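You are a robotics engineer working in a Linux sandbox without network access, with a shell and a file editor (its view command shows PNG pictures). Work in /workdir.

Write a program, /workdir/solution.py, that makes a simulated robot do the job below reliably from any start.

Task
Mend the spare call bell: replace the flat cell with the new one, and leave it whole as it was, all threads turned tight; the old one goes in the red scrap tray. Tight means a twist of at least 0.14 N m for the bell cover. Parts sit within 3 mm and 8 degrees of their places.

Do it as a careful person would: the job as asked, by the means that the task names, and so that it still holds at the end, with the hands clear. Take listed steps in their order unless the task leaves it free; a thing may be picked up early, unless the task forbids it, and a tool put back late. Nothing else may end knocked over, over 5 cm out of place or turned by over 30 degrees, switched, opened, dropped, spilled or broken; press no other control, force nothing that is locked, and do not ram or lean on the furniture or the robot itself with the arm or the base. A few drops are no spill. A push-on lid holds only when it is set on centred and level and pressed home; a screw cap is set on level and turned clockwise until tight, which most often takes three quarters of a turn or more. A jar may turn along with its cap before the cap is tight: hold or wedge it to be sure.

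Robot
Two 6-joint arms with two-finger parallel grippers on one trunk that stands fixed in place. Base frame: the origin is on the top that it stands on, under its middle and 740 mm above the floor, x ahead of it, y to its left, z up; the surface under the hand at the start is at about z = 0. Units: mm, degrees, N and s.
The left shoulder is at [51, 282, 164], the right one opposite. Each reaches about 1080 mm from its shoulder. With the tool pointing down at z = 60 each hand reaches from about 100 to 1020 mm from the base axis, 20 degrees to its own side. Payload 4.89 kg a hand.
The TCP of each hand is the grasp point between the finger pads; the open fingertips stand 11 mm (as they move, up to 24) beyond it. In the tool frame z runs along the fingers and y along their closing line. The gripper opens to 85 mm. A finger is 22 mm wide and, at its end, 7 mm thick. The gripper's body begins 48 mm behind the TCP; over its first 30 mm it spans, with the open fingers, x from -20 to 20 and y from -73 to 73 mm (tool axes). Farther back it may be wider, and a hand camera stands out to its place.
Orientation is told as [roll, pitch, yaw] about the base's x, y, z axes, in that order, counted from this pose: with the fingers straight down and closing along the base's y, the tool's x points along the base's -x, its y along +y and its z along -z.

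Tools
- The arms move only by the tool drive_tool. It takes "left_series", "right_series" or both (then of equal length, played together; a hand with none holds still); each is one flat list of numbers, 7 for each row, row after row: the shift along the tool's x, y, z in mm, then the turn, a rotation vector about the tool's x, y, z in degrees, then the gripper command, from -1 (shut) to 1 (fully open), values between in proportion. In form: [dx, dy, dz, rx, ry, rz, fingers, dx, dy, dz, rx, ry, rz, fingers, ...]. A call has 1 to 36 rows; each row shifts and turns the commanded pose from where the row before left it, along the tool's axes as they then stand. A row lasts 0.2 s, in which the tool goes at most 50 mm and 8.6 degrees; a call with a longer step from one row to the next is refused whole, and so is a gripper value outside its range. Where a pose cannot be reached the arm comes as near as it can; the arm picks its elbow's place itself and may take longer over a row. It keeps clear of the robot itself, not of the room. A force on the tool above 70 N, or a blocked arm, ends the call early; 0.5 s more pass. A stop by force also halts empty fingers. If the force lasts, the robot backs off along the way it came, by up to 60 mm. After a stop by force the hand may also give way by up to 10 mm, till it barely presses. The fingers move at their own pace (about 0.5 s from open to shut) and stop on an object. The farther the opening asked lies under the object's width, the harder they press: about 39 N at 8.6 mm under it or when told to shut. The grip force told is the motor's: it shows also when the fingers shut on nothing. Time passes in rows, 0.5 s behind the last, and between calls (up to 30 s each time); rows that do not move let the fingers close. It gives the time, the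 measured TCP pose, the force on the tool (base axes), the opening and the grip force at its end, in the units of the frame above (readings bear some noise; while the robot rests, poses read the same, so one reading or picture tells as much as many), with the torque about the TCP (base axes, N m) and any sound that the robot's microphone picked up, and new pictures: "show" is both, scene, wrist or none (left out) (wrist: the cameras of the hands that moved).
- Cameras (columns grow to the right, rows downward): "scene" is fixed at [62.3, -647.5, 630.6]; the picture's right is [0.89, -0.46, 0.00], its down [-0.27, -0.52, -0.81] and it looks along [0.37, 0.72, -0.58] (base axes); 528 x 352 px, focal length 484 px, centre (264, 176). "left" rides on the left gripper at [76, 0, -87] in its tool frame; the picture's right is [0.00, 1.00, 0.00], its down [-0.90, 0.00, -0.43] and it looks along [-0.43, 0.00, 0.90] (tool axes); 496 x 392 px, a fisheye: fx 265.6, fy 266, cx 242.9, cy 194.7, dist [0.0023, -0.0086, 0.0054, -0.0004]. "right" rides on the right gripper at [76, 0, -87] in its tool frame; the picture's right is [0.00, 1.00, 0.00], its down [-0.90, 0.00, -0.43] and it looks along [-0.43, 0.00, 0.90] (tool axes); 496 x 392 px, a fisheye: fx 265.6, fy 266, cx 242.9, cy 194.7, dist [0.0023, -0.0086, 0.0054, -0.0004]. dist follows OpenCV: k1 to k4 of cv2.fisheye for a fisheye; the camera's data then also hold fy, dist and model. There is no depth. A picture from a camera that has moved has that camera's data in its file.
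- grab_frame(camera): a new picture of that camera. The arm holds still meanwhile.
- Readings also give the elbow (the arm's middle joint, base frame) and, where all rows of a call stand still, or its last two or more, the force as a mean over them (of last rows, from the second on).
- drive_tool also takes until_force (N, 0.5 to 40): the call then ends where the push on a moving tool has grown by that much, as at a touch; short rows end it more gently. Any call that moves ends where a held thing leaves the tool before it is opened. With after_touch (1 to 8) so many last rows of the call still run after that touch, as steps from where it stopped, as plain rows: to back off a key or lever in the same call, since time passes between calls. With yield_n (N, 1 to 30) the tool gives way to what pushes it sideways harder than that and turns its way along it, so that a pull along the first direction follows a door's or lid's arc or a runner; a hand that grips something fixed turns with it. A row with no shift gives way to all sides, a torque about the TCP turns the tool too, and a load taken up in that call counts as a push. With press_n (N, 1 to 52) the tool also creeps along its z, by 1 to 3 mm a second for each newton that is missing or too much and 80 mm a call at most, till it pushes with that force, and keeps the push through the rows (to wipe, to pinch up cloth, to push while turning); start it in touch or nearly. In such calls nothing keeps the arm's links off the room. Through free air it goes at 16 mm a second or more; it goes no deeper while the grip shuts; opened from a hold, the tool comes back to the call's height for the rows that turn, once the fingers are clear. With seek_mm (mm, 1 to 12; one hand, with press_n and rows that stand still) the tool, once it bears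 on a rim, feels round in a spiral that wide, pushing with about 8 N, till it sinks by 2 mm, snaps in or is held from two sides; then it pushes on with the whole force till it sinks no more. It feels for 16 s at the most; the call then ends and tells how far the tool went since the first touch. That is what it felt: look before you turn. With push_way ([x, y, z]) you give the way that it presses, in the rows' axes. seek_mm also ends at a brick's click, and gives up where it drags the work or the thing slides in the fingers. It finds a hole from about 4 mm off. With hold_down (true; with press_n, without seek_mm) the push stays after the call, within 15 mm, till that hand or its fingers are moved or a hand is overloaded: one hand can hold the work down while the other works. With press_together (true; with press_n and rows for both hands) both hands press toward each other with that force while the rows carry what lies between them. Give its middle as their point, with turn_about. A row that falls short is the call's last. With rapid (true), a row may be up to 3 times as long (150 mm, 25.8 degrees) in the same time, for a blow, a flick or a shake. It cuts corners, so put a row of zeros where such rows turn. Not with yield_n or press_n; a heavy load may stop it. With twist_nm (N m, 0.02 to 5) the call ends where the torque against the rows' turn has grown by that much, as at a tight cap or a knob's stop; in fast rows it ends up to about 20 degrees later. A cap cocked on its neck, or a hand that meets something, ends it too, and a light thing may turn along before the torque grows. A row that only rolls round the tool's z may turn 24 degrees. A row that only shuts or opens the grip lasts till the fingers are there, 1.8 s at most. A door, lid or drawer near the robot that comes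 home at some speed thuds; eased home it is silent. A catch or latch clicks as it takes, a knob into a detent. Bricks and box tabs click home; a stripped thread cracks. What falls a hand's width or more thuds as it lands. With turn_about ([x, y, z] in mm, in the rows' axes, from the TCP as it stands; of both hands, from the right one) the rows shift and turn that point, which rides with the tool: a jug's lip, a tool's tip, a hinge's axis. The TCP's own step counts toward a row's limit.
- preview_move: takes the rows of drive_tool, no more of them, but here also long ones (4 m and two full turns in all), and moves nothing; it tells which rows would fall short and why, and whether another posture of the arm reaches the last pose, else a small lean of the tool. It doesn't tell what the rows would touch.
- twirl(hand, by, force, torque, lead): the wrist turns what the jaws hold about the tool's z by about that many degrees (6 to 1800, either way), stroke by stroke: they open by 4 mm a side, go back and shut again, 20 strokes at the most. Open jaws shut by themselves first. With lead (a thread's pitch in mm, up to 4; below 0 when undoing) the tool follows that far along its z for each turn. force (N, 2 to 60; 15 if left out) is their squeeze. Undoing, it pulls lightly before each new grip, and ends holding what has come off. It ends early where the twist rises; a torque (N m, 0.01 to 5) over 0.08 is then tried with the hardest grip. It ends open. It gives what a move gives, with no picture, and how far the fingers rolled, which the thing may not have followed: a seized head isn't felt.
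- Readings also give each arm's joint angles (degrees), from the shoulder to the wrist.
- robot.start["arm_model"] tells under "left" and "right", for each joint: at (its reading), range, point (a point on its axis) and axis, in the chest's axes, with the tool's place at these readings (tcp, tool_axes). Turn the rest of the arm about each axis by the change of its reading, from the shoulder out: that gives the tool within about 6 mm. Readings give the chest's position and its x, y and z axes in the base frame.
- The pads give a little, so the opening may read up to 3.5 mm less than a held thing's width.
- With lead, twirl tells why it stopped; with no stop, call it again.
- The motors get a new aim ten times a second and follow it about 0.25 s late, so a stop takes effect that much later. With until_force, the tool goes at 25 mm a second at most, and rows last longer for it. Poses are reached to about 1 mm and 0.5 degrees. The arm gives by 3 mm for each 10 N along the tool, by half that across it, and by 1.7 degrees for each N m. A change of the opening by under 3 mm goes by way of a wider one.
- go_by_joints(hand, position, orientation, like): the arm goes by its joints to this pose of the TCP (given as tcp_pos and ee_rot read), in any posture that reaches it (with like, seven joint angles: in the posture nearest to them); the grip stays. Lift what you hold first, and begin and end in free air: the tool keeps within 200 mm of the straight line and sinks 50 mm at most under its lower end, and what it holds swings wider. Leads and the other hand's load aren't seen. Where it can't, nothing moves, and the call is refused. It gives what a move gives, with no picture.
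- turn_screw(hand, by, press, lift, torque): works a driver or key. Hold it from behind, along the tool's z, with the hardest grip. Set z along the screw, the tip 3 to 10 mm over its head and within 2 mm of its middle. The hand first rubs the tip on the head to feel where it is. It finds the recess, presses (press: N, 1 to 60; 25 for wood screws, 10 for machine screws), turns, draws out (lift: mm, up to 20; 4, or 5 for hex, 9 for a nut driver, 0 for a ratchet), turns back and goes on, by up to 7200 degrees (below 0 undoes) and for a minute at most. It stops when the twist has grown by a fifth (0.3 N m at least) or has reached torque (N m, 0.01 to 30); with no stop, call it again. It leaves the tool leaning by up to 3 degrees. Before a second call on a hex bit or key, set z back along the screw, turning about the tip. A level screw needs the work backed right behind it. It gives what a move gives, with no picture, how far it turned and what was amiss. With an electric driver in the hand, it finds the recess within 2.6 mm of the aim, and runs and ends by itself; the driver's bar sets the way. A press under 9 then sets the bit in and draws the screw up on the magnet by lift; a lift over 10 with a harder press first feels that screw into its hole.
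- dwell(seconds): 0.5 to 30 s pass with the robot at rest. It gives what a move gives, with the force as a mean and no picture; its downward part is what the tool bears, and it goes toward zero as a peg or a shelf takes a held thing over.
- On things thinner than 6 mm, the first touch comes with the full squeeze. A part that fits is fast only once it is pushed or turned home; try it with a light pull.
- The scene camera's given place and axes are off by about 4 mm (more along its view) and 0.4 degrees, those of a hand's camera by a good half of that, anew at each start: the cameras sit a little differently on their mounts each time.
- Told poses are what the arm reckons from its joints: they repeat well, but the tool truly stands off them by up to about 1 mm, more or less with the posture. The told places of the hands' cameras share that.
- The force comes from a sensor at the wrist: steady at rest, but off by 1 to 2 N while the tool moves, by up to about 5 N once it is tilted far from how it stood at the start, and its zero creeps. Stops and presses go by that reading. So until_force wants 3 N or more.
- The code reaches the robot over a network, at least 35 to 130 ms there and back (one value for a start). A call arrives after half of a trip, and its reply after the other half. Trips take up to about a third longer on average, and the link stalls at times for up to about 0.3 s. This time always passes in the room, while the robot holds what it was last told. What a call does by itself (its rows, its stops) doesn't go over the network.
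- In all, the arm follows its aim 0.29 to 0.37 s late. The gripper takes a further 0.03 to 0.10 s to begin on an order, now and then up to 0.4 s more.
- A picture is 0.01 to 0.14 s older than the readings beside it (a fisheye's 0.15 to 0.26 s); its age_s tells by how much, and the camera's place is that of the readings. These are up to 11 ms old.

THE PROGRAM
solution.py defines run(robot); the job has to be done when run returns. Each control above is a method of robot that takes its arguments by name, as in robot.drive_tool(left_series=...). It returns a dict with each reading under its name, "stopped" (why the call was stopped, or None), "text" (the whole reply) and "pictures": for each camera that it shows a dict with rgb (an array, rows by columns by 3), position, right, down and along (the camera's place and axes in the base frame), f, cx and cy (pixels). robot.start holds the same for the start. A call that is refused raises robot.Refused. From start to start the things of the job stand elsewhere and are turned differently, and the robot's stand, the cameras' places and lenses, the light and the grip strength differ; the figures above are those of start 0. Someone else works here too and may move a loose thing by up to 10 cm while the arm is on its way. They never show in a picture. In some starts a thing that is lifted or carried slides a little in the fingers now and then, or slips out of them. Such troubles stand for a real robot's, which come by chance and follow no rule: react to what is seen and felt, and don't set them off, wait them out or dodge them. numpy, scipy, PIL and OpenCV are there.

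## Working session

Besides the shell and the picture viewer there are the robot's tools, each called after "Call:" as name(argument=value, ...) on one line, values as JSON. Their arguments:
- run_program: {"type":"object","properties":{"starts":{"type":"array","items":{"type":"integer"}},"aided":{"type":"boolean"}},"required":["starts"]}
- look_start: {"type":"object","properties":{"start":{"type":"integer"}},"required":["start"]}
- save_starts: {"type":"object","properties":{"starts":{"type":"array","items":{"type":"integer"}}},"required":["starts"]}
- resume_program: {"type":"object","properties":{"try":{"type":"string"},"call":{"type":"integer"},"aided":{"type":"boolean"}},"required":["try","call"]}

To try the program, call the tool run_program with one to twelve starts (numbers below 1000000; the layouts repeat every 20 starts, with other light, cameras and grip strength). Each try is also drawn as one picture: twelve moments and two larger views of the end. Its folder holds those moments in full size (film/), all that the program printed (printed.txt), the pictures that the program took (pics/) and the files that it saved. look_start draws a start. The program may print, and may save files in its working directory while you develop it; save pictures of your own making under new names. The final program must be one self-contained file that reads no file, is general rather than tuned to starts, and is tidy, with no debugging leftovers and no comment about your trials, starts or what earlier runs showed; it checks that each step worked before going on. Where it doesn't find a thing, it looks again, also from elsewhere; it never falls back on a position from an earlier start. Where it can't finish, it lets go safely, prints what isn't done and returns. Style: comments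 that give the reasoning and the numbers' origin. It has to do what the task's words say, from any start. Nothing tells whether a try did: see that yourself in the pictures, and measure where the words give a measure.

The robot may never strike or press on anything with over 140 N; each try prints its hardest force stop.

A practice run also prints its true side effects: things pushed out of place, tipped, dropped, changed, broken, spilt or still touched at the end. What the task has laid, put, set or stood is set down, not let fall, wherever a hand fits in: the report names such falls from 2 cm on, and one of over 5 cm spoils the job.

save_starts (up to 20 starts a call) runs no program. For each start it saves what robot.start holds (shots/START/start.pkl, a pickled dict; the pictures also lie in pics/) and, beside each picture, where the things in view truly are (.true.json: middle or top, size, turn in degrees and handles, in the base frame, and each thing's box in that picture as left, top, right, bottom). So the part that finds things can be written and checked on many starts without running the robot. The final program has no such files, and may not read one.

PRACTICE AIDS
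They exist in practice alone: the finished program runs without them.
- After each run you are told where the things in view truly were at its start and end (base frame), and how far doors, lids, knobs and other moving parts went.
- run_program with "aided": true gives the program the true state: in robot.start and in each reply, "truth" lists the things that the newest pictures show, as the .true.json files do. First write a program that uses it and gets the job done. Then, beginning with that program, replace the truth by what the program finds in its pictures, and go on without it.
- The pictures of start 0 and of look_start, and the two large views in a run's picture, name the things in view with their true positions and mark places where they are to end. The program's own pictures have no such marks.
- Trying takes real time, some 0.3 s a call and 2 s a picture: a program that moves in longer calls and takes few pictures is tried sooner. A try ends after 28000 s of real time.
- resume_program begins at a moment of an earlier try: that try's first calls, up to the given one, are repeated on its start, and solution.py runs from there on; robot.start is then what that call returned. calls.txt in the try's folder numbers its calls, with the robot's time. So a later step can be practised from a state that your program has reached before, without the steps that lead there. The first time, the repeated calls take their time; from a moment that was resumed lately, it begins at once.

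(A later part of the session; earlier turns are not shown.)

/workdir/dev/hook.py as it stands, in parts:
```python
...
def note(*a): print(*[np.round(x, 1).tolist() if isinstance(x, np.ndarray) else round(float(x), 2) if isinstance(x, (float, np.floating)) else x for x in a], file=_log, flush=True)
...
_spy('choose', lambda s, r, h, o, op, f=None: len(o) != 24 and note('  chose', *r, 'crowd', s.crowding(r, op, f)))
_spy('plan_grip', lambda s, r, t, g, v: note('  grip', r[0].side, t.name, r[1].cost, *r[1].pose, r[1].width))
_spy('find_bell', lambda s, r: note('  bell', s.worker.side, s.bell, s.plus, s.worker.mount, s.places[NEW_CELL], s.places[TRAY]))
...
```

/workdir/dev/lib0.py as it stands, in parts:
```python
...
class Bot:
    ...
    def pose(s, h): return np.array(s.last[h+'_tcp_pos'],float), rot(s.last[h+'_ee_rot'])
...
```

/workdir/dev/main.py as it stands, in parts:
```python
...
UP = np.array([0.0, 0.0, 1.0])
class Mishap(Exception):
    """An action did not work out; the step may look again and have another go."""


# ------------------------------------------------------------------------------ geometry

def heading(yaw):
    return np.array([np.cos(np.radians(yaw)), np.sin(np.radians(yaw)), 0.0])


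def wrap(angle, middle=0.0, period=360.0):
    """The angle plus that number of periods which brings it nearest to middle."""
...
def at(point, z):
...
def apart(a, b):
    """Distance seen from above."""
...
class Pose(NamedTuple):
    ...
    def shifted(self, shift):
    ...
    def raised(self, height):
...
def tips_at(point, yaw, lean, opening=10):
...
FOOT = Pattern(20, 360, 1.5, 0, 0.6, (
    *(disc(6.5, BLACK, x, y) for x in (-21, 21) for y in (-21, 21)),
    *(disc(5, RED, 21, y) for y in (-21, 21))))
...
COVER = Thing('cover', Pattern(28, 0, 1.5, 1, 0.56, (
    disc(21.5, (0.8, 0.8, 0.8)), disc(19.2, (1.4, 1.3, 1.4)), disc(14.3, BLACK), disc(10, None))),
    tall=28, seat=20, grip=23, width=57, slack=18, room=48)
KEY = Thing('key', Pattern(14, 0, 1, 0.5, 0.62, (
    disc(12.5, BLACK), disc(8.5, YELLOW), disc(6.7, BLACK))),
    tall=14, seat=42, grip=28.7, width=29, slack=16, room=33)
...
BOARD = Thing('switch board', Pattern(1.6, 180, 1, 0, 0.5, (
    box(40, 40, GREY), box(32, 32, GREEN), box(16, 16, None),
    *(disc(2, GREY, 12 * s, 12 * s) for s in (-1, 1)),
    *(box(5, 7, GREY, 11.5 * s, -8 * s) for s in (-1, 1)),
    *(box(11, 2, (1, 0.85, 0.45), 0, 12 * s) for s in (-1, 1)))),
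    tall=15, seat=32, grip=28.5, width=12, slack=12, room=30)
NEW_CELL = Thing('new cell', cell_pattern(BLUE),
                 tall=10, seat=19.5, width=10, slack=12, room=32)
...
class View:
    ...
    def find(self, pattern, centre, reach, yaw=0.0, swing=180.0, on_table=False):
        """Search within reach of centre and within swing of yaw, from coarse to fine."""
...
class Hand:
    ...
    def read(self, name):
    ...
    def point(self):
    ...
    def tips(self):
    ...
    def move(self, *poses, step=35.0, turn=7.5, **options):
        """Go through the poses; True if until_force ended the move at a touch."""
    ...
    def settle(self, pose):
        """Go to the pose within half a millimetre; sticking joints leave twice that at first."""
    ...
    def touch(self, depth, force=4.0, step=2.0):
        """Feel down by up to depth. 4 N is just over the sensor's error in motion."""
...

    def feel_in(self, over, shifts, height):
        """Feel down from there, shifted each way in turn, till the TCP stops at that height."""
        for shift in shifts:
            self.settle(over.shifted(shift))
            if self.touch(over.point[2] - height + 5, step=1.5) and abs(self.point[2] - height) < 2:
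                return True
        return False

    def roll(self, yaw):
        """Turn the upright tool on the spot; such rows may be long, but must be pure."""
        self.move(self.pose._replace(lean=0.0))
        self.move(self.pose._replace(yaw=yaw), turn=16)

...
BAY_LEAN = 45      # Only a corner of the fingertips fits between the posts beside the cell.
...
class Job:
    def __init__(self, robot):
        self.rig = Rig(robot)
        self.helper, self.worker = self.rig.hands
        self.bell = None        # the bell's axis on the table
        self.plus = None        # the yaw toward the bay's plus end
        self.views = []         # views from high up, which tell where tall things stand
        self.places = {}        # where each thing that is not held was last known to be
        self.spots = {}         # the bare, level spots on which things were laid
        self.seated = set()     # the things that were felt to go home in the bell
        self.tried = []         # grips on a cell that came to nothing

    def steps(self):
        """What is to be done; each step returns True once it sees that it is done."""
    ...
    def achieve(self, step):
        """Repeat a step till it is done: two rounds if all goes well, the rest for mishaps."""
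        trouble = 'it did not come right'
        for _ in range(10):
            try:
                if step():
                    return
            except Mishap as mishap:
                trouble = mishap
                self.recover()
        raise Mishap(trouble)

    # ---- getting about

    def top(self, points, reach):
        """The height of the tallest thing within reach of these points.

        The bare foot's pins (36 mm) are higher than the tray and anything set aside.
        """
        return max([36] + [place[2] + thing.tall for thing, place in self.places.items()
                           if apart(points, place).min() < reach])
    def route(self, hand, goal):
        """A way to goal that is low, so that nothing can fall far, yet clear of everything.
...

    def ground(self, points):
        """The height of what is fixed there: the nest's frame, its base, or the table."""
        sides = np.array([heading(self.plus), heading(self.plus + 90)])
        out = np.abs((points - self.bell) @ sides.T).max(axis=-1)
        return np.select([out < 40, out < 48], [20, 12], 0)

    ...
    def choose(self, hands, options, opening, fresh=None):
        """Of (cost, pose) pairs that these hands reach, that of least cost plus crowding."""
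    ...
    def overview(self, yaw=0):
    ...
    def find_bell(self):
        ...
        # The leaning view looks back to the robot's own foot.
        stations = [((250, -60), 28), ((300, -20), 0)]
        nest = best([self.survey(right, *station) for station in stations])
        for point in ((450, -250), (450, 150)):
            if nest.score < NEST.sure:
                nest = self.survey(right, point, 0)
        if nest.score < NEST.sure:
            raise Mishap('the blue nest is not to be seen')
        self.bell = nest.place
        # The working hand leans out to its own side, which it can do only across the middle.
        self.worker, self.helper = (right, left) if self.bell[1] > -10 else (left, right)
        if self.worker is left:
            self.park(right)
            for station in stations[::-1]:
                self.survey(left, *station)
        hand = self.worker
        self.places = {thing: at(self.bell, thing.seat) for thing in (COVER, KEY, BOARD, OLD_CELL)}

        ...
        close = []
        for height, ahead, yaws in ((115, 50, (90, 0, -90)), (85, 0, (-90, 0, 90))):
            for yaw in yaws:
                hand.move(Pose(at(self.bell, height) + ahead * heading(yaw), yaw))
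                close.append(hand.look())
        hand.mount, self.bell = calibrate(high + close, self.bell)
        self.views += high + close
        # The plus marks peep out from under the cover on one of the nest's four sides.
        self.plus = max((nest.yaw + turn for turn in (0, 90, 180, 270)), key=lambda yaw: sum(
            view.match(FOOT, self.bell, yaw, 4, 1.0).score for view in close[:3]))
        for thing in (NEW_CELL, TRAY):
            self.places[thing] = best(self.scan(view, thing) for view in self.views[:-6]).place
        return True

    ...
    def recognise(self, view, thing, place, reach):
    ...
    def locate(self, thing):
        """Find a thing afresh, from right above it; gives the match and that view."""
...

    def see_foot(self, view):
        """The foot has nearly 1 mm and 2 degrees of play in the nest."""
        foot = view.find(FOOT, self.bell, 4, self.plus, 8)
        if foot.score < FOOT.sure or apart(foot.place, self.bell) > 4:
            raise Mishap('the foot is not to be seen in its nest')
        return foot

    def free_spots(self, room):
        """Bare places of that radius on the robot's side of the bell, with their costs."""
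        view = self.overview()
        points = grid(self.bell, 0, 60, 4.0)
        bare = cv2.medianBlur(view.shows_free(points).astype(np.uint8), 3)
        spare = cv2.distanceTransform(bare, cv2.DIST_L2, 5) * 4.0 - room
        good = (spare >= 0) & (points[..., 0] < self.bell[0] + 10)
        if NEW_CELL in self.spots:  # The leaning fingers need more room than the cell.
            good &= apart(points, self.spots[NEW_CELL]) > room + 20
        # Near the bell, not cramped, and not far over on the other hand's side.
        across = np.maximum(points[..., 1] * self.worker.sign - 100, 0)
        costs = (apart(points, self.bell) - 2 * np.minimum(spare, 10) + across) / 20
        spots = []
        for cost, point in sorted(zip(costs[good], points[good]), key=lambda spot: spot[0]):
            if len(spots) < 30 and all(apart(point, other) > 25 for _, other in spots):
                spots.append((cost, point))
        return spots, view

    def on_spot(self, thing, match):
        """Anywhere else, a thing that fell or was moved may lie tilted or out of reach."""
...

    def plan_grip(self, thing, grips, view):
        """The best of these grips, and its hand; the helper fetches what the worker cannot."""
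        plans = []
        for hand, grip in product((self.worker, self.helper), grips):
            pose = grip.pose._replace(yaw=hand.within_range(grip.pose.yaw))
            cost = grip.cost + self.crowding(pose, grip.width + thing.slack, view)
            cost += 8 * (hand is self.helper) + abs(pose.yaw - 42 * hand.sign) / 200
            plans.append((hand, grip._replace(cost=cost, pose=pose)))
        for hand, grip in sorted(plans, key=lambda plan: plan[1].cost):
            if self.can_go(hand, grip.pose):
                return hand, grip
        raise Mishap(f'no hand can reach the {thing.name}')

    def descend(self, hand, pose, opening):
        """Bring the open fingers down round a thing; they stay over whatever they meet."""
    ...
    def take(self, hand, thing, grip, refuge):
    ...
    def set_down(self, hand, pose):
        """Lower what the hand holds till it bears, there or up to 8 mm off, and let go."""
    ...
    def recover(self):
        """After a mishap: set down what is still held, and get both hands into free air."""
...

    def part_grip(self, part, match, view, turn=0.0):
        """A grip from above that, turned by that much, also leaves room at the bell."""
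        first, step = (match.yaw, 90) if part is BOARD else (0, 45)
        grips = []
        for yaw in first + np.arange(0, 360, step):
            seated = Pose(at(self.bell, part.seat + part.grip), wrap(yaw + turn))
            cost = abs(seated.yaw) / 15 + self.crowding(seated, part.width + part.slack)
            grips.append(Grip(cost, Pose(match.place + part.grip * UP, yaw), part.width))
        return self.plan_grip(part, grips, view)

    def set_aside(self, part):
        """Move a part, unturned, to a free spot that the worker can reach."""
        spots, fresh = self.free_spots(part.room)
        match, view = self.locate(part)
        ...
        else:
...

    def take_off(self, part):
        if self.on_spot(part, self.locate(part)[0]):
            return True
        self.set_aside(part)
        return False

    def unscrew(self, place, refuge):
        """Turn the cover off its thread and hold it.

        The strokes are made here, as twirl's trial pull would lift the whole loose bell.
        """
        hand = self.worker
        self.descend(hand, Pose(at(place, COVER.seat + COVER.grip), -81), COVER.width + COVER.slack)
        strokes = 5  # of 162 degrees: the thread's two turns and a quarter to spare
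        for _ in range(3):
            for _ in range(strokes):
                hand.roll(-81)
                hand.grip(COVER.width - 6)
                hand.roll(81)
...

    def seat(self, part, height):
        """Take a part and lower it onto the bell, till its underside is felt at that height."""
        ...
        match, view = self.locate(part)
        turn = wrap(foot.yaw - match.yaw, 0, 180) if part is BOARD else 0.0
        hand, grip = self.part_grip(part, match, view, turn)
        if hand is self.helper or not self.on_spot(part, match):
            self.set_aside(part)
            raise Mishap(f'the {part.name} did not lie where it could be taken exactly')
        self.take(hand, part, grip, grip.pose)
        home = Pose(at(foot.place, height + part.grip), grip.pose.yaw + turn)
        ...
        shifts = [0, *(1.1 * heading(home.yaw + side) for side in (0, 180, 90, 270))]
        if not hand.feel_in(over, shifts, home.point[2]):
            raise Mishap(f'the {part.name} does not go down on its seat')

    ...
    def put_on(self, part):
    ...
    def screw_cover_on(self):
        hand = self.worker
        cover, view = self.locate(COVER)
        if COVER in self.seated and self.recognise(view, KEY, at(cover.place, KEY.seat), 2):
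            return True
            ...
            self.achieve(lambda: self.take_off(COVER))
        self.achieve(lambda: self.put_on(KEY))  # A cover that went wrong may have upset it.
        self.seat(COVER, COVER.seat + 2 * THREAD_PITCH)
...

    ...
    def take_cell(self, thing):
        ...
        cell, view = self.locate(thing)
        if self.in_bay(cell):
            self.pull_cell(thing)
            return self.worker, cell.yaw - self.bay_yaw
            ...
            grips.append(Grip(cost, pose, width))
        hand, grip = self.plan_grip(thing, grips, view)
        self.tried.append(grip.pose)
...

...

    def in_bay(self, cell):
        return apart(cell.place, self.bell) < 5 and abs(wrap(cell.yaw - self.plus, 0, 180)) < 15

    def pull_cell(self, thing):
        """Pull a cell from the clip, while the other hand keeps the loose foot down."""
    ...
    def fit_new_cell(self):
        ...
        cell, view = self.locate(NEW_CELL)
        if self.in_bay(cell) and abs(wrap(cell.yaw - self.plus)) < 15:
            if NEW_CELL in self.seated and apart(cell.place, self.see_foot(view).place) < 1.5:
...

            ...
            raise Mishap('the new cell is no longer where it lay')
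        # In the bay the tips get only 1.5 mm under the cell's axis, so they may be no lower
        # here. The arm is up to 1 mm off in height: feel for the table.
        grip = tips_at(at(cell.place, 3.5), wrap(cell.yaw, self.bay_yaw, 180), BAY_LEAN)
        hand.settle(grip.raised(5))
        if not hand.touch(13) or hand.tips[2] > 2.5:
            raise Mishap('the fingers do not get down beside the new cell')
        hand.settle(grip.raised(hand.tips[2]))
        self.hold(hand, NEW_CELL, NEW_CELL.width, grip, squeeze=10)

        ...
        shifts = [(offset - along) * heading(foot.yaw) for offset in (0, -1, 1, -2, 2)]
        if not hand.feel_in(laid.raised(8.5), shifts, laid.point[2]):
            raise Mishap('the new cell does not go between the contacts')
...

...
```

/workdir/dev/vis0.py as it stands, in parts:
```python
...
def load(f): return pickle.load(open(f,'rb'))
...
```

View /workdir/m1.png

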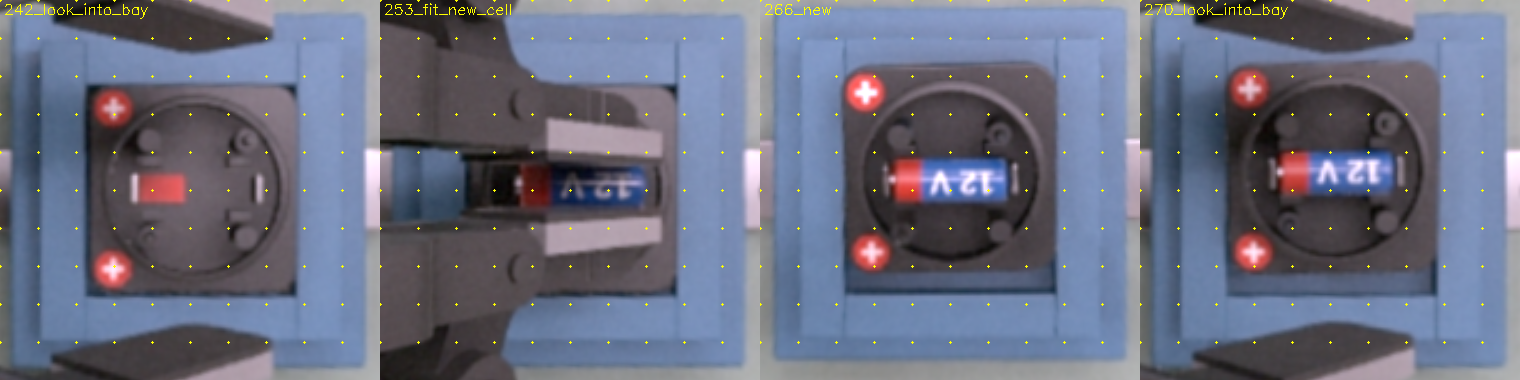

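```bash
cd /workdir; cat dev/exp.py | head -40; python - <<'EOF'
import re,glob,numpy as np
D=[]
for f in glob.glob('/workdir/runs/03*/log.txt')+glob.glob('/workdir/runs/029*/log.txt'):
    t=open(f).read(); b=re.search(r'bell \w+ \[([^,]*), ([^,]*),',t)
    if not b: continue
    b=np.array(b.groups(),float)
    for m in re.finditer(r'see foot (\S+) \[([^,]*), ([^,]*), 0.0\] (\S+)',t):
        s,x,y,yaw=map(float,m.groups()); D.append([s,x-b[0],y-b[1],np.hypot(x-b[0],y-b[1]),(yaw+45)%90-45])
D=np.array(D); print(len(D)); print(np.percentile(D,[0,1,5,50,95,99,100],axis=0).round(2))
EOF
```

```text
def run(robot):
    job = Job(robot); hand = job.worker
    job.park(job.helper)
    rng = np.random.default_rng(1)
    res = {}
    for i in range(6):
        pose = Pose(np.array([rng.uniform(200, 330), rng.uniform(-90, 90), 120.0]), *((0, 0), (-90, 45))[i % 2])
        for name, back in (('old', None), ('up', [0, 0, 4]), ('diag', [2, 2, 4]), ('diag2', [1.5, -1.5, 3])):
            hand.move(pose.shifted(rng.uniform(-30, 30, 3)))
            if back is None: hand.settle(pose); m0 = np.zeros(3)
            else:
                hand.move(pose.shifted(back), pose, step=10)
                m0 = pose.point - hand.point
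                aim = pose.shifted(m0)
                hand.move(aim.shifted(back), aim, step=10)
            m1 = pose.point - hand.point
            hand.lift(-8, step=2)
            m2 = pose.point - 8 * UP - hand.point
            print(i, name, np.round(m0, 1), np.round(m1, 1), np.round(m2, 1), np.round(hand.read('ee_rot'), 1))
            res.setdefault(name, []).append([np.linalg.norm(m1[:2]), np.linalg.norm(m2[:2])])
    for k, v in res.items(): print(k, np.round(np.mean(v, 0), 2), np.round(np.max(v, 0), 2))
300
[[ 0.82 -0.9  -1.5   0.   -0.89]
 [ 0.83 -0.8  -1.3   0.1  -0.89]
 [ 0.84 -0.5  -1.1   0.2  -0.44]
 [ 0.87  0.2  -0.6   0.73  0.  ]
 [ 0.89  0.9   0.2   1.42  0.46]
 [ 0.89  1.1   0.4   1.56  1.33]
 [ 0.9   1.1   0.6   1.7   1.78]]
```

```bash
cd /workdir; python - <<'EOF'
p='dev/main.py'; s=open(p).read()
def rep(a,b):
    global s
    assert s.count(a)==1,(s.count(a),a); s=s.replace(a,b)
def between(a,b,new):
    global s
    i=s.index(a); j=s.index(b,i); s=s[:i]+new+s[j:]
between('''    def feel_in(''','''    def roll(''','''    def feel_in(self, over, shifts, height, beyond):
        """Feel down from there, shifted each way in turn, till the TCP gets to that height."""
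        for shift in shifts:
            self.settle(over.shifted(shift))
            self.touch(over.point[2] - height + beyond, step=1.5)
            if self.point[2] < height + 2:
                return True
        return False

''')
rep('hand.feel_in(over, shifts, home.point[2])','hand.feel_in(over, shifts, home.point[2], beyond=5)')
rep('hand.feel_in(laid.raised(8.5), shifts, laid.point[2])','hand.feel_in(laid.raised(8.5), shifts, laid.point[2], beyond=1)')
rep('''        # In the bay the tips get only 1.5 mm under the cell's axis, so they may be no lower
        # here. The arm is up to 1 mm off in height: feel for the table.
        grip = tips_at(at(cell.place, 3.5), wrap(cell.yaw, self.bay_yaw, 180), BAY_LEAN)
''','''        # In the bay the tips get only 1.5 mm under the cell's axis, so they may be no lower
        # here. The arm is up to 1 mm off in height: feel for the table, which reads 0.5 low.
        grip = tips_at(at(cell.place, 3.5), wrap(cell.yaw, self.bay_yaw, 180), BAY_LEAN)
''')
rep('hand.settle(grip.raised(hand.tips[2]))','hand.settle(grip.raised(hand.tips[2] + 0.5))')
between('''    def see_foot(''','''    def free_spots(''','''    def see_foot(self, view):
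        """The foot has nearly 1 mm and 2 degrees of play in the nest; farther off, it is out."""
        foot = view.find(FOOT, self.bell, 15, self.plus, 15)
        if foot.score < FOOT.sure:
            raise Mishap('the foot is not to be seen')
        if apart(foot.place, self.bell) > 3:
            self.push_foot_back(foot)
            raise Mishap('the foot has ridden up on the frame of its nest')
        return foot

    def push_foot_back(self, foot):
        """Push on the edge that lies on the frame, till the foot drops into its nest."""
        hand = self.worker
        yaw = max(self.sides, key=lambda yaw: (foot.place - self.bell) @ heading(yaw))
        # The tips pass 2 mm over the frame, till their edges are 1 mm within the foot's 28.
        end = tips_at(at(self.bell, 22) + (27 + 11) * heading(yaw), wrap(yaw, 0, 180), 0)
        self.descend(hand, end.shifted(18 * heading(yaw)), 20)
        hand.move(end, step=3, until_force=8)
        hand.move(hand.pose.shifted(5 * heading(yaw) + 25 * UP))

''')
rep('''    def ground(self, points):
        """The height of what is fixed there: the nest's frame, its base, or the table."""
        sides = np.array([heading(self.plus), heading(self.plus + 90)])
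        out = np.abs((points - self.bell) @ sides.T).max(axis=-1)
''','''    def ground(self, points):
        """The height of what is fixed there: the nest's frame, its base, or the table."""
        out = np.max([(points - self.bell) @ heading(yaw) for yaw in self.sides], axis=0)
''')
rep('''        self.plus = max((nest.yaw + turn for turn in (0, 90, 180, 270)), key=lambda yaw: sum(
''','''        self.plus = max(self.sides, key=lambda yaw: sum(
''')
rep('''        self.bell = nest.place
''','''        self.bell, self.sides = nest.place, nest.yaw + np.arange(0, 360, 90)
''')
rep('''        self.plus = None        # the yaw toward the bay's plus end
''','''        self.sides = None       # the yaws toward the nest's four sides,
        self.plus = None        # and that of them which is toward the bay's plus end
''')
open(p,'w').write(s)
EOF
cat > dev/exp.py <<'EOF'

def run(robot):
    job = Job(robot); left, right = job.rig.hands
    job.bell = np.array([354.2, 50.9, 0]); job.plus = 270.0; job.sides = np.arange(0, 360, 90.)
    right.mount = np.array([-0.8, -2.2, 2.2, 0.3, -0.2, 0.0]); right.opening = 16; left.opening = 60
    job.places = {BOARD: np.array([315., -41, 0]), KEY: np.array([266., 107, 0]), COVER: np.array([255., -25, 0]), NEW_CELL: at(job.bell, 19.5)}
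    job.spots = {k: v for k, v in job.places.items() if k is not NEW_CELL}
    job.views = [job.overview(y) for y in (0, 90, -90)]
    for name, step in job.steps()[6:8]:
        job.achieve(step)
EOF
cat dev/main.py dev/hook.py dev/exp.py > solution.py; awk 'length>100' dev/main.py; sed -n 255,264p runs/032_start70/calls.txt | cut -c1-150
```

```text
255 359.7 s drive_tool
256 360.9 s drive_tool
257 362.0 s drive_tool
258 363.8 s drive_tool
259 364.7 s drive_tool
260 366.9 s drive_tool
261 368.5 s drive_tool
262 369.6 s drive_tool
263 369.7 s preview_move
264 369.9 s preview_move
```

Call:
resume_program(try="032_start70", call=262, aided=true)

```text
start 70: the program ran to its end; ended at 588 s after 143 calls; force stops 0; side effects: none; picture: runs/033_start70/film.png
truly, at the start (base frame, mm): bell key middle [355.0, 50.0, 49.0], turned -90.0 degrees; new cell middle [210.0, 45.0, 5.0], turned -108.0 degrees; bell cover middle [355.0, 50.0, 34.0], turned -90.0 degrees; red scrap tray top [335.0, 250.0, 4.0], turned -90.0 degrees; bell leaflet middle [599.0, 15.0, 133.0], turned -79.0 degrees; bell foot middle [355.0, 50.0, 24.0], turned -90.0 degrees; cell rest middle [335.0, -110.0, 5.0], turned -90.0 degrees; scrap tray middle [335.0, 250.0, 15.0], turned -90.0 degrees
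truly, at the end (base frame, mm): switch board middle [355.0, 50.0, 39.0], turned -90.0 degrees; bell key middle [266.0, 107.0, 7.0], turned -89.0 degrees; new cell middle [354.0, 50.0, 25.0], turned -91.0 degrees; bell cover middle [255.0, -25.0, 14.0], turned -90.0 degrees; flat cell middle [335.0, 260.0, 9.0], turned -94.0 degrees; red scrap tray top [335.0, 250.0, 4.0], turned -90.0 degrees; bell foot middle [355.0, 50.0, 24.0], turned -90.0 degrees; scrap tray middle [335.0, 250.0, 15.0], turned -90.0 degrees; cell rest middle [335.0, -110.0, 5.0], turned -90.0 degrees; bell leaflet middle [599.0, 15.0, 133.0], turned -79.0 degrees
mishap 32 the fingers missed the new cell
```

```bash
cd /workdir; sed -n '1,75p' runs/033_start70/log.txt | cut -c1-150 | grep -vE '^[0-9]+ [0-9.]+ drive . \[[^]]*, [0-9]{3}\.[0-9]\] '
```

```text
  == fit the new cell
12 393.9 drive r [319.2, 86.4, 95.9] [-0.1, 0.1, 134.7] F [0.8, 0.0, 0.4] w 15.6 0.0 []
13 394.8 drive r [319.3, 86.4, 95.9] [-0.2, 0.1, 134.7] F [0.5, -0.3, 0.4] w 15.6 0.1 []
  see new cell 0.85 [348.4, 52.0, 19.5] -89.33
16 396.5 drive r [313.2, 87.2, 94.2] [-0.2, 0.1, 135.2] F [1.2, -0.3, 0.2] w 15.6 0.1 []
17 397.4 drive r [313.2, 87.2, 94.2] [-0.2, 0.1, 135.2] F [1.1, -0.3, 0.2] w 15.6 0.1 []
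  see new cell 0.86 [348.8, 51.6, 19.5] -89.78
  chose [258.2, 41.4, 28.1] -90.0 45 crowd 1
24 408.8 drive r [313.8, 86.7, 94.2] [0.1, -0.1, 135.0] F [0.8, -0.2, 0.7] w 15.6 0.1 []
25 409.7 drive r [313.7, 86.6, 94.2] [0.1, -0.1, 134.9] F [0.6, -0.2, 0.9] w 15.6 0.0 []
  see new cell 0.85 [348.8, 52.0, 19.5] -88.89
  grip right new cell 16.25 [348.8, 52.0, 46.0] 91.11 0 10
27 411.0 drive r [313.7, 86.6, 94.2] [0.1, -0.1, 134.9] F [0.6, -0.3, 0.6] w 21.6 0.0 []
29 413.3 drive r [348.9, 52.0, 71.0] [0.1, 0.1, 91.0] F [0.7, 0.2, 0.1] w 21.6 0.2 []
30 414.9 drive r [349.1, 52.3, 60.9] [0.1, 0.1, 91.0] F [0.5, -0.2, 1.3] w 21.6 0.1 ["stopped in row 5 (right hand): the force on the tool changed by 
  touch r None tips [349.1, 52.3, 36.6] tcp 60.9
31 415.8 drive r [348.7, 52.0, 62.5] [0.1, 0.1, 91.0] F [0.5, -0.3, 0.0] w 21.6 0.1 []
32 416.9 drive r [347.9, 51.9, 63.1] [-0.1, 0.6, 91.2] F [-2.7, -1.9, 2.3] w 4.0 2.0 []
  MISHAP the fingers missed the new cell
33 419.0 drive r [348.4, 52.2, 62.4] [0.0, 0.6, 91.2] F [0.8, 0.0, 0.5] w 9.2 0.1 []
34 419.9 drive r [348.5, 52.3, 97.3] [-0.2, 0.4, 91.2] F [1.0, 0.0, -0.5] w 9.2 0.1 []
37 422.5 drive r [314.2, 87.3, 94.4] [-0.3, 0.1, 135.1] F [1.3, -0.5, 0.0] w 9.2 0.0 []
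38 423.5 drive r [314.2, 87.2, 94.5] [-0.3, 0.1, 135.0] F [1.0, -0.5, 0.0] w 9.2 0.1 []
    T new cell [356.0, 50.0, 28.0] -91.0 17
    T bell foot [356.0, 50.0, 24.0] -90.0 0
  see new cell 0.87 [354.3, 52.1, 19.5] -90.67
  chose [258.2, 41.4, 28.1] -90.0 45 crowd 1
45 434.8 drive r [319.7, 87.8, 95.4] [0.2, 0.2, 135.3] F [0.4, -0.2, 0.5] w 9.2 0.0 []
46 435.7 drive r [319.7, 87.8, 95.5] [0.2, 0.2, 135.3] F [0.3, -0.4, 0.4] w 9.2 0.1 []
  see new cell 0.87 [354.2, 51.9, 19.5] -90.22
47 437.7 drive r [319.6, 87.6, 95.2] [-0.2, 0.3, 135.3] F [0.3, -0.3, 0.2] w 56.0 0.0 []
49 445.1 drive r [353.2, 40.5, 77.4] [0.5, 45.3, -89.8] F [0.0, -1.7, -2.2] w 56.0 0.1 []
50 446.0 drive r [353.2, 40.5, 77.3] [0.5, 45.3, -89.7] F [0.3, -1.9, -1.9] w 56.0 0.0 []
  see foot 0.84 [354.6, 51.5, 0.0] 269.56
51 447.9 drive r [353.5, 40.6, 77.4] [-0.5, 45.4, -90.4] F [0.2, -2.6, -2.4] w 13.2 0.1 []
52 449.0 drive r [355.9, 42.0, 62.6] [-0.2, 45.0, -86.2] F [0.1, -2.7, -1.6] w 13.2 0.1 []
53 449.9 drive r [356.1, 42.1, 62.7] [-0.2, 45.1, -86.2] F [0.2, -2.6, -1.5] w 13.2 0.0 []
54 450.9 drive r [355.1, 42.5, 63.6] [-0.2, 45.1, -86.2] F [0.9, -2.4, -2.2] w 13.2 0.0 []
55 451.8 drive r [355.2, 42.2, 63.6] [-0.2, 45.1, -86.2] F [0.9, -2.3, -2.3] w 13.2 0.0 []
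58 458.7 drive l [354.7, 57.1, 53.4] [-0.1, -40.0, -90.3] F [1.1, 1.2, -1.0] w 48.8 0.0 []
59 459.6 drive l [354.9, 57.2, 53.3] [0.0, -40.1, -90.3] F [1.6, 1.5, -1.1] w 48.8 0.1 []
60 462.2 drive r [355.2, 41.6, 48.3] [-0.2, 45.1, -86.2] F [0.2, -2.9, -1.6] w 13.2 0.0 ["stopped in row 10 (right hand): the force on the tool change
  touch r None tips [354.6, 51.2, 23.2] tcp 48.3
61 464.4 drive l [355.2, 57.3, 42.9] [0.0, -40.1, -90.3] F [1.2, 0.9, -0.9] w 48.8 0.3 ["stopped in row 8 (left hand): the force on the tool changed b
  touch l None tips [355.2, 51.9, 19.5] tcp 42.9
62 465.4 drive l [355.5, 57.3, 42.5] [-0.1, -40.4, -90.3] F [-0.8, 1.6, 13.6] w 49.2 2.2 []
63 467.3 drive r [355.3, 41.5, 48.1] [0.0, 45.4, -85.9] F [-1.3, -2.3, 8.5] w 13.6 0.7 []
64 469.1 drive r [355.6, 41.5, 47.6] [0.4, 45.1, -85.9] F [1.1, -3.9, 5.6] w 10.0 43.6 []
65 470.8 drive r [355.0, 41.6, 66.0] [0.0, 45.0, -86.3] F [0.3, -2.7, -3.3] w 10.0 44.3 []
66 472.8 drive l [355.4, 57.7, 42.9] [0.0, -40.5, -90.5] F [1.4, 1.0, -1.1] w 60.0 0.0 []
  chose [258.2, 41.4, 27.1] -89.78 45 crowd 16
71 483.4 drive r [258.3, 41.7, 36.9] [0.2, 44.9, -89.7] F [0.1, -2.7, -2.1] w 10.0 43.5 []
72 485.8 drive r [258.2, 41.7, 25.9] [0.2, 44.9, -89.7] F [0.1, -2.1, -1.1] w 10.0 43.8 ["stopped in row 9 (right hand): the force on the tool changed
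  touch r new cell tips [258.2, 51.2, 0.8] tcp 25.9
73 487.4 drive r [258.2, 41.7, 25.9] [0.2, 44.9, -89.7] F [0.2, -2.5, -2.1] w 19.6 0.1 []
74 488.5 drive r [258.3, 41.6, 50.8] [0.2, 44.9, -89.7] F [0.2, -2.1, -2.4] w 19.6 0.0 []
77 493.0 drive r [308.6, 51.3, 85.3] [0.1, 0.1, 0.0] F [0.9, -0.5, -0.7] w 19.6 0.1 []
78 493.9 drive r [308.6, 51.3, 85.2] [0.1, 0.1, 0.0] F [0.7, 0.1, -0.5] w 19.6 0.1 []
    T new cell [259.0, 50.0, 5.0] -90.0 3
  see new cell 0.9 [258.7, 51.2, 0.0] -90.22
79 495.8 drive r [308.6, 51.3, 85.3] [0.1, 0.1, 0.0] F [0.6, -0.1, -0.5] w 55.6 0.1 []
81 499.8 drive r [354.0, 40.9, 76.7] [0.0, 45.2, -89.8] F [0.0, -2.2, -2.0] w 55.6 0.1 []
```

```bash
cd /workdir; python - <<'EOF'
p='dev/main.py'; s=open(p).read()
def rep(a,b):
    global s
    assert s.count(a)==1,(s.count(a),a); s=s.replace(a,b)
def between(a,b,new):
    global s
    i=s.index(a); j=s.index(b,i); s=s[:i]+new+s[j:]
rep('''    """An action did not work out; the step may look again and have another go."""
''','''    """An action did not work out; the step may look again and have another go."""


class Failure(Exception):
    """A step has used up its goes."""
''')
between('''        trouble = 'it did not come right'
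''','''    # ---- getting about''','''        trouble, upset = 'it did not come right', False
        for _ in range(10):
            try:
                if upset:
                    self.recover()
                upset = False
                if step():
                    return
            except Mishap as mishap:
                trouble, upset = mishap, True
        raise Failure(trouble)

''')
rep('''        except Mishap as mishap:
            print(f'Could not {name}: {mishap}.')''','''        except Failure as failure:
            print(f'Could not {name}: {failure}.')''')
between('''    def in_bay(''','''    def pull_cell(''','''    def in_bay(self, cell, view):
        return (apart(cell.place, self.bell) < 20
                and apart(cell.place, self.see_foot(view).place) < 5
                and abs(wrap(cell.yaw - self.plus, 0, 180)) < 15)

''')
rep("        if self.in_bay(cell):\n","        if self.in_bay(cell, view):\n")
rep("if self.in_bay(cell) and","if self.in_bay(cell, view) and")

rep('''    def plan_grip(self, thing, grips, view):
        """The best of these grips, and its hand; the helper fetches what the worker cannot."""
        plans = []
        for hand, grip in product((self.worker, self.helper), grips):
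''','''    def plan_grip(self, hands, thing, grips, view):
        """The best of these grips, and its hand; the helper fetches what the worker cannot."""
        plans = []
        for hand, grip in product(hands, grips):
''')
rep("def part_grip(self, part, match, view, turn=0.0):","def part_grip(self, hands, part, match, view, turn=0.0):")
rep("return self.plan_grip(part, grips, view)","return self.plan_grip(hands, part, grips, view)")
rep("hand, grip = self.plan_grip(thing, grips, view)","hand, grip = self.plan_grip(self.rig.hands, thing, grips, view)")
between('''    def set_aside(''','''    def unscrew(''','''    def take_off(self, part):
        """Bring a part, unturned, from wherever it is to a free spot in the worker's reach."""
        if self.on_spot(part, self.locate(part)[0]):
            return True
        spots, fresh = self.free_spots(part.room)
        match, view = self.locate(part)
        hand, grip = self.part_grip(self.rig.hands, part, match, view)
        options = [(cost, grip.pose._replace(point=at(point, part.grip))) for cost, point in spots]
        spot = self.choose({hand, self.worker}, options, part.width + part.slack, fresh)
        if part is COVER and apart(match.place, self.bell) < 4:
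            self.unscrew(match.place, spot)
        else:
            self.take(hand, part, grip, spot)
        self.spots[part] = spot.point
        self.set_down(hand, spot)
        return False

''')
rep('''        turn = wrap(foot.yaw - match.yaw, 0, 180) if part is BOARD else 0.0
        hand, grip = self.part_grip(part, match, view, turn)
        if hand is self.helper or not self.on_spot(part, match):
            self.set_aside(part)
            raise Mishap(f'the {part.name} did not lie where it could be taken exactly')
''','''        if not self.on_spot(part, match):
            raise Mishap(f'the {part.name} has been moved')
        turn = wrap(foot.yaw - match.yaw, 0, 180) if part is BOARD else 0.0
        hand, grip = self.part_grip([self.worker], part, match, view, turn)
''')
rep('''            return True
        self.seat(part, part.seat)
''','''            return True
        self.achieve(lambda: self.take_off(part))
        self.seat(part, part.seat)
''')
between('''        cover, view = self.locate(COVER)
''','''        self.achieve(lambda: self.put_on(KEY))''','''        if COVER in self.seated:  # The key must show in the middle of its hole.
            cover, view = self.locate(COVER)
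            if self.recognise(view, KEY, at(cover.place, KEY.seat), 2):
                return True
        self.achieve(lambda: self.take_off(COVER))
''')
open(p,'w').write(s)
p='dev/hook.py'; s=open(p).read()
rep("lambda s, r, t, g, v: note('  grip'","lambda s, r, hs, t, g, v: note('  grip'")
open(p,'w').write(s)
EOF
cat dev/main.py dev/hook.py dev/exp.py > solution.py; awk 'length>100' dev/main.py; python -m pyflakes dev/main.py
```

```text
python3.13: No module named pyflakes
```

Call:
resume_program(try="032_start70", call=262, aided=true)

```text
start 70: the program ran to its end; ended at 484 s after 74 calls; force stops 0; side effects: none; picture: runs/034_start70/film.png
truly, at the start (base frame, mm): bell key middle [355.0, 50.0, 49.0], turned -90.0 degrees; new cell middle [210.0, 45.0, 5.0], turned -108.0 degrees; bell cover middle [355.0, 50.0, 34.0], turned -90.0 degrees; red scrap tray top [335.0, 250.0, 4.0], turned -90.0 degrees; bell leaflet middle [599.0, 15.0, 133.0], turned -79.0 degrees; bell foot middle [355.0, 50.0, 24.0], turned -90.0 degrees; cell rest middle [335.0, -110.0, 5.0], turned -90.0 degrees; scrap tray middle [335.0, 250.0, 15.0], turned -90.0 degrees
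truly, at the end (base frame, mm): switch board middle [355.0, 50.0, 39.0], turned -90.0 degrees; bell key middle [266.0, 107.0, 7.0], turned -89.0 degrees; new cell middle [356.0, 49.0, 25.0], turned -91.0 degrees; bell cover middle [255.0, -25.0, 14.0], turned -90.0 degrees; flat cell middle [335.0, 260.0, 9.0], turned -94.0 degrees; red scrap tray top [335.0, 250.0, 4.0], turned -90.0 degrees; bell foot middle [355.0, 50.0, 24.0], turned -90.0 degrees; scrap tray middle [335.0, 250.0, 15.0], turned -90.0 degrees; cell rest middle [335.0, -110.0, 5.0], turned -90.0 degrees; bell leaflet middle [599.0, 15.0, 133.0], turned -79.0 degrees
mishap 22 the foot has ridden up on the frame of its nest
```

```bash
cd /workdir; sed -n '1,50p' runs/034_start70/log.txt | cut -c1-150 | grep -vE '^[0-9]+ [0-9.]+ drive . \[[^]]*, [0-9]{3}\.[0-9]\] '
```

```text
  == fit the new cell
12 393.5 drive r [318.8, 86.8, 94.5] [-0.3, 0.1, 134.7] F [0.4, -0.5, 1.0] w 15.6 0.0 []
13 394.4 drive r [318.8, 86.8, 94.5] [-0.3, 0.1, 134.7] F [0.4, -0.4, 0.7] w 15.6 0.1 []
  see new cell 0.85 [348.3, 52.0, 19.5] -88.89
14 396.5 drive r [318.8, 86.8, 94.5] [0.2, 0.1, 134.7] F [0.7, -0.5, 0.6] w 19.6 0.1 []
16 401.2 drive r [298.7, 50.9, 71.2] [0.2, 0.1, 0.1] F [0.8, 0.0, 0.6] w 19.6 0.2 []
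17 403.4 drive r [298.6, 50.9, 46.0] [0.2, 0.1, 0.1] F [1.0, -0.1, 0.5] w 19.6 0.1 []
18 404.3 drive r [298.6, 50.8, 45.8] [0.2, 0.1, 0.1] F [0.7, -0.1, 0.7] w 19.6 0.1 []
19 405.2 drive r [298.6, 50.8, 45.8] [0.2, 0.1, 0.1] F [0.9, -0.1, 0.8] w 19.6 0.1 []
20 406.2 drive r [298.6, 50.7, 46.6] [0.2, 0.1, 0.1] F [1.1, 0.0, 0.2] w 19.6 0.0 []
21 408.3 drive r [317.2, 51.2, 46.2] [0.2, 0.1, 0.1] F [0.3, 0.0, 0.2] w 19.6 0.1 []
22 409.2 drive r [312.2, 50.7, 71.1] [0.2, 0.1, 0.1] F [1.1, -0.1, -0.1] w 19.6 0.0 []
  MISHAP the foot has ridden up on the frame of its nest
23 410.8 drive r [312.3, 50.8, 71.2] [-0.1, 0.5, 0.1] F [0.6, 0.2, -0.5] w 25.6 0.1 []
  == fit the new cell
27 416.8 drive r [313.4, 87.7, 95.7] [0.4, -0.1, 134.8] F [0.9, -0.7, -0.1] w 25.6 0.0 []
28 417.7 drive r [313.4, 87.7, 95.7] [0.4, -0.1, 134.8] F [1.1, -0.6, 0.0] w 25.6 0.0 []
    T new cell [356.0, 49.0, 28.0] -91.0 17
    T bell foot [356.0, 50.0, 24.0] -90.0 0
  see new cell 0.87 [354.4, 51.1, 19.5] -90.67
  see foot 0.86 [354.6, 50.3, 0.0] 270.0
29 419.8 drive r [313.4, 87.6, 95.7] [-0.1, -0.1, 134.8] F [1.0, -0.5, -0.2] w 55.6 0.0 []
31 427.2 drive r [354.7, 42.3, 76.8] [0.5, 44.9, -89.4] F [0.5, -2.2, -1.8] w 55.6 0.0 []
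32 428.1 drive r [354.7, 42.3, 76.8] [0.4, 44.9, -89.4] F [0.5, -2.4, -1.5] w 55.6 0.0 []
  see foot 0.85 [354.8, 50.7, 0.0] 269.56
33 429.9 drive r [354.8, 42.2, 76.7] [0.0, 45.3, -89.7] F [0.4, -1.9, -2.4] w 0.0 35.3 []
34 431.1 drive r [353.9, 41.7, 62.9] [-0.1, 45.3, -90.3] F [0.4, -2.6, -2.0] w 0.0 35.5 []
35 432.0 drive r [354.5, 40.8, 62.7] [-0.1, 45.3, -90.3] F [-0.2, -2.3, -1.9] w 0.0 36.2 []
36 434.5 drive r [355.2, 40.8, 54.2] [0.0, 45.4, -90.2] F [0.2, -2.0, -0.2] w 0.0 34.8 ['heard: snap', "stopped in row 8 (right hand): the force on th
  touch r None tips [355.2, 50.5, 29.2] tcp 54.2
37 435.6 drive r [354.9, 40.6, 78.3] [0.0, 45.5, -90.2] F [0.0, -2.7, -2.7] w 0.0 35.5 []
  == fit the new cell
40 443.5 drive r [318.5, 86.1, 93.0] [0.2, 0.1, 135.1] F [0.8, -0.5, -0.1] w 0.0 35.7 []
41 444.4 drive r [318.5, 86.1, 93.0] [0.2, 0.1, 135.1] F [0.9, -0.3, -0.3] w 0.0 35.4 []
    T new cell [356.0, 49.0, 25.0] -91.0 11
  see new cell 0.86 [354.6, 51.1, 19.5] -90.67
  see foot 0.86 [354.8, 50.3, 0.0] 270.0
  see foot 0.86 [354.8, 50.3, 0.0] 270.0
  == put the switch board back
44 447.6 drive r [314.9, 9.7, 85.4] [-0.1, 0.0, 89.7] F [0.9, 0.0, 0.3] w 0.0 35.4 []
45 448.5 drive r [315.1, 9.7, 85.3] [-0.1, 0.0, 89.8] F [0.7, 0.0, 0.3] w 0.0 35.2 []
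  see switch board 0.74 [314.4, -39.8, 0.0] -88.44
48 451.4 drive r [318.2, 86.3, 91.6] [-0.1, 0.1, 135.2] F [0.7, -0.3, 0.0] w 0.0 35.5 []
```

```bash
cd /workdir; for r in $(grep -l "slipped" runs/02[5-9]*/log.txt runs/03*/log.txt); do echo $r; grep -B3 -A1 "MISHAP.*slipped" $r | cut -c1-190; grep -A14 "MISHAP.*slipped" $r | grep " T "; done 2>/dev/null | head -90
```

```text
runs/027_start41/log.txt
184 326.4 drive l [254.9, -90.3, 48.4] [0.0, 45.1, 96.1] F [-1.0, -0.9, 9.1] w 12.5 0.0 []
185 327.6 drive l [254.7, -90.4, 48.2] [0.1, 45.0, 96.2] F [-1.2, -1.3, 10.0] w 10.0 21.9 []
186 329.1 drive l [254.7, -90.9, 56.5] [0.0, 44.7, 96.2] F [0.2, -1.1, -0.8] w 0.0 16.6 ['stopped in row 5 (left hand): the held thing left the tool; the commanded pose is now the measured o
  MISHAP the old cell slipped from the fingers
187 330.8 drive r [256.2, -103.4, 43.9] [0.1, -35.3, 101.4] F [0.4, 0.3, 0.0] w 60.0 0.0 []
    T flat cell [256.0, -100.0, 25.0] -88.0 12
runs/028_start47/log.txt
151 255.2 drive r [353.8, 51.3, 60.8] [0.1, 0.2, 2.6] F [-0.2, -0.5, 0.4] w 23.6 0.1 []
152 256.4 drive r [353.5, 51.1, 61.2] [-0.2, 0.2, 2.5] F [0.0, -3.0, 0.8] w 12.0 17.4 []
153 258.2 drive r [332.2, -4.7, 70.3] [0.3, 0.2, 2.5] F [0.2, 0.9, 0.2] w 4.8 0.1 ['stopped in row 7 (right hand): the held thing left the tool; the commanded pose is now the measured one']
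  MISHAP the switch board slipped from the fingers
154 259.9 drive r [332.9, -1.7, 70.4] [0.2, 0.2, 2.6] F [-0.5, -0.3, -0.1] w 14.8 0.0 []
--
187 312.1 drive r [353.9, 41.1, 48.6] [0.1, 45.3, -85.8] F [0.3, -0.8, 11.2] w 13.2 0.0 []
188 313.2 drive r [354.0, 41.0, 48.4] [0.2, 45.1, -85.8] F [0.1, -0.2, 11.4] w 10.0 26.4 []
189 314.8 drive r [354.1, 41.1, 57.9] [0.1, 45.0, -86.0] F [1.0, -0.3, 0.5] w 0.0 0.3 ['stopped in row 5 (right hand): the held thing left the tool; the commanded pose is now the measured on
  MISHAP the old cell slipped from the fingers
190 316.5 drive l [354.6, 56.2, 42.8] [-0.2, -40.3, -89.9] F [0.5, 1.6, 0.8] w 59.6 0.0 []
    T switch board [332.0, -26.0, 9.0] -44.0 7
    T flat cell [355.0, 50.0, 25.0] -90.0 8
runs/029_start46/log.txt
288 407.0 drive r [362.7, -99.7, 29.1] [0.2, 0.0, 0.5] F [0.4, 1.6, 1.0] w 23.9 0.1 []
289 408.2 drive r [362.7, -99.6, 29.2] [0.2, 0.0, 0.5] F [0.8, 1.4, 1.0] w 12.0 13.4 []
291 409.9 drive r [358.7, -99.9, 69.9] [-0.2, -0.1, 0.5] F [1.0, 1.2, 0.7] w 4.7 0.0 ['stopped in row 6 (right hand): the held thing left the tool; the commanded pose is now the measured one
  MISHAP the switch board slipped from the fingers
292 410.8 drive r [358.7, -99.9, 69.8] [-0.2, -0.1, 0.5] F [1.5, 1.6, 0.7] w 14.8 0.2 []
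    T switch board [360.0, -94.0, 7.0] -80.0 0
runs/029_start48/log.txt
209 283.2 drive r [356.1, 89.5, 48.2] [0.5, 45.6, -85.2] F [1.4, 2.9, 8.8] w 13.3 0.1 []
210 284.9 drive r [356.2, 89.4, 48.2] [0.3, 45.7, -85.2] F [0.7, 1.9, 9.2] w 9.9 33.9 []
211 286.3 drive r [356.1, 88.1, 57.1] [-0.2, 45.4, -85.6] F [-0.1, 0.2, 0.1] w 0.0 27.2 ['stopped in row 5 (right hand): the held thing left the tool; the commanded pose is now the measured 
  MISHAP the old cell slipped from the fingers
212 287.6 drive l [355.4, 104.2, 43.2] [-0.2, -40.4, -89.7] F [0.1, 0.9, 1.4] w 60.5 0.0 []
--
320 439.8 drive r [363.1, -1.7, 28.5] [0.0, 0.0, -0.1] F [-0.2, -0.4, 1.1] w 23.9 0.1 []
321 440.9 drive r [363.1, -1.7, 28.6] [0.0, 0.0, 0.4] F [-0.1, 0.0, 1.2] w 12.1 22.3 []
323 443.7 drive r [355.2, 94.8, 70.8] [-0.4, 0.4, -0.2] F [-0.8, -0.3, -0.6] w 6.8 0.2 ['stopped in row 11 (right hand): the held thing left the tool; the commanded pose is now the measured 
  MISHAP the switch board slipped from the fingers
324 445.1 drive r [355.5, 94.5, 70.5] [0.1, 0.6, -0.2] F [-0.2, 0.1, -0.2] w 16.7 0.1 []
    T flat cell [356.0, 99.0, 25.0] -90.0 8
    T switch board [334.0, 29.0, 13.0] 114.0 17
runs/029_start49/log.txt
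220 326.4 drive l [254.8, -40.2, 48.2] [0.0, 45.3, 94.8] F [-0.3, -0.9, 10.1] w 13.2 0.0 []
221 327.6 drive l [254.9, -40.4, 48.0] [0.0, 45.3, 94.8] F [-0.7, -0.6, 11.7] w 10.1 22.2 []
222 329.2 drive l [254.8, -40.4, 59.8] [-0.1, 44.9, 94.7] F [0.2, 0.7, 1.1] w 0.0 0.3 ['stopped in row 5 (left hand): the held thing left the tool; the commanded pose is now the measured one
  MISHAP the old cell slipped from the fingers
223 330.8 drive r [255.6, -55.1, 42.2] [-0.1, -40.2, 90.3] F [-0.2, 0.1, -2.2] w 60.5 0.0 []
    T flat cell [255.0, -50.0, 26.0] -89.0 21
runs/032_start65/log.txt
305 455.9 drive l [187.4, 45.8, 28.6] [0.1, -0.1, 3.5] F [0.0, -0.6, 0.0] w 23.9 0.0 []
306 457.0 drive l [187.4, 45.8, 28.7] [0.1, -0.1, 3.5] F [-0.2, -0.7, 0.2] w 12.0 26.4 []
308 460.0 drive l [252.1, -40.6, 79.0] [0.6, -0.3, -0.3] F [0.3, -0.6, 0.1] w 6.1 0.1 ['stopped in row 12 (left hand): the held thing left the tool; the commanded pose is now the measured on
  MISHAP the switch board slipped from the fingers
309 461.6 drive l [251.5, -40.0, 79.5] [0.1, -0.2, -0.3] F [0.1, -0.8, -0.1] w 16.3 0.0 []
    T switch board [209.0, 30.0, 7.0] -117.0 0
    T new cell [256.0, -50.0, 25.0] -91.0 35
runs/032_start68/log.txt
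212 303.3 drive r [355.7, 89.9, 48.6] [0.3, 45.7, -85.3] F [-1.1, 0.0, 10.1] w 13.2 0.1 []
213 305.2 drive r [355.7, 90.0, 48.3] [0.5, 45.5, -85.1] F [0.9, 2.6, 7.1] w 10.1 34.8 []
214 306.7 drive r [355.4, 90.2, 58.0] [0.1, 45.4, -85.5] F [0.1, 1.0, 0.7] w 0.0 0.6 ['stopped in row 5 (right hand): the held thing left the tool; the commanded pose is now the measured one
  MISHAP the old cell slipped from the fingers
215 308.3 drive l [355.1, 104.6, 43.1] [-0.2, -40.2, -89.4] F [0.3, 0.7, -0.1] w 60.1 0.1 []
    T flat cell [356.0, 99.0, 25.0] -89.0 9
```

```bash
cd /workdir; cat > dev/inject.py <<'EOF'

# ---- practice only: let things fall in mid-carry to test the recovery
_travel = Job.travel
_I = {}
def travel(self, hand, goal):
    if not _I:
        rng = _I['rng'] = np.random.default_rng(int(abs(self.rig.robot.start['pictures']['scene']['position'][0]) * 1000))
        _I['todo'] = {t.name: int(rng.integers(0, 2)) for t in (COVER, KEY, BOARD, NEW_CELL)}
        _I['todo']['old cell'] = 0
        for k in rng.permutation(list(_I['todo']))[:1]: del _I['todo'][k]
        print('inject', _I['todo'])
    if hand.load and hand.load.name in _I['todo']:
        name = hand.load.name
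        _I['todo'][name] -= 1
        if _I['todo'][name] < 0:
            del _I['todo'][name]
            r = self.route(hand, goal)[:-1]
            L = np.array([apart(a.point, b.point) for a, b in zip(r, r[1:])])
            if len(L) and L.sum() > 1:
                d = _I['rng'].uniform(0, L.sum()); k = int(np.searchsorted(np.cumsum(L), d)); f = 1 - (np.cumsum(L)[k] - d) / L[k]
                p = Pose(*(a + (b - a) * f for a, b in zip(r[k], r[k + 1])))
                hand.move(*r[:k + 1], p, step=25)
                load, hand.load, o = hand.load, None, hand.opening
                hand.grip(hand.width + 4); note('  DROP', name, hand.point); hand.load = load; hand.grip(o)
    return _travel(self, hand, goal)
Job.travel = travel
EOF
cat dev/main.py dev/hook.py dev/inject.py > solution.py; python -c "import solution"; rm -f log.txt
```

```text
(no output)
```

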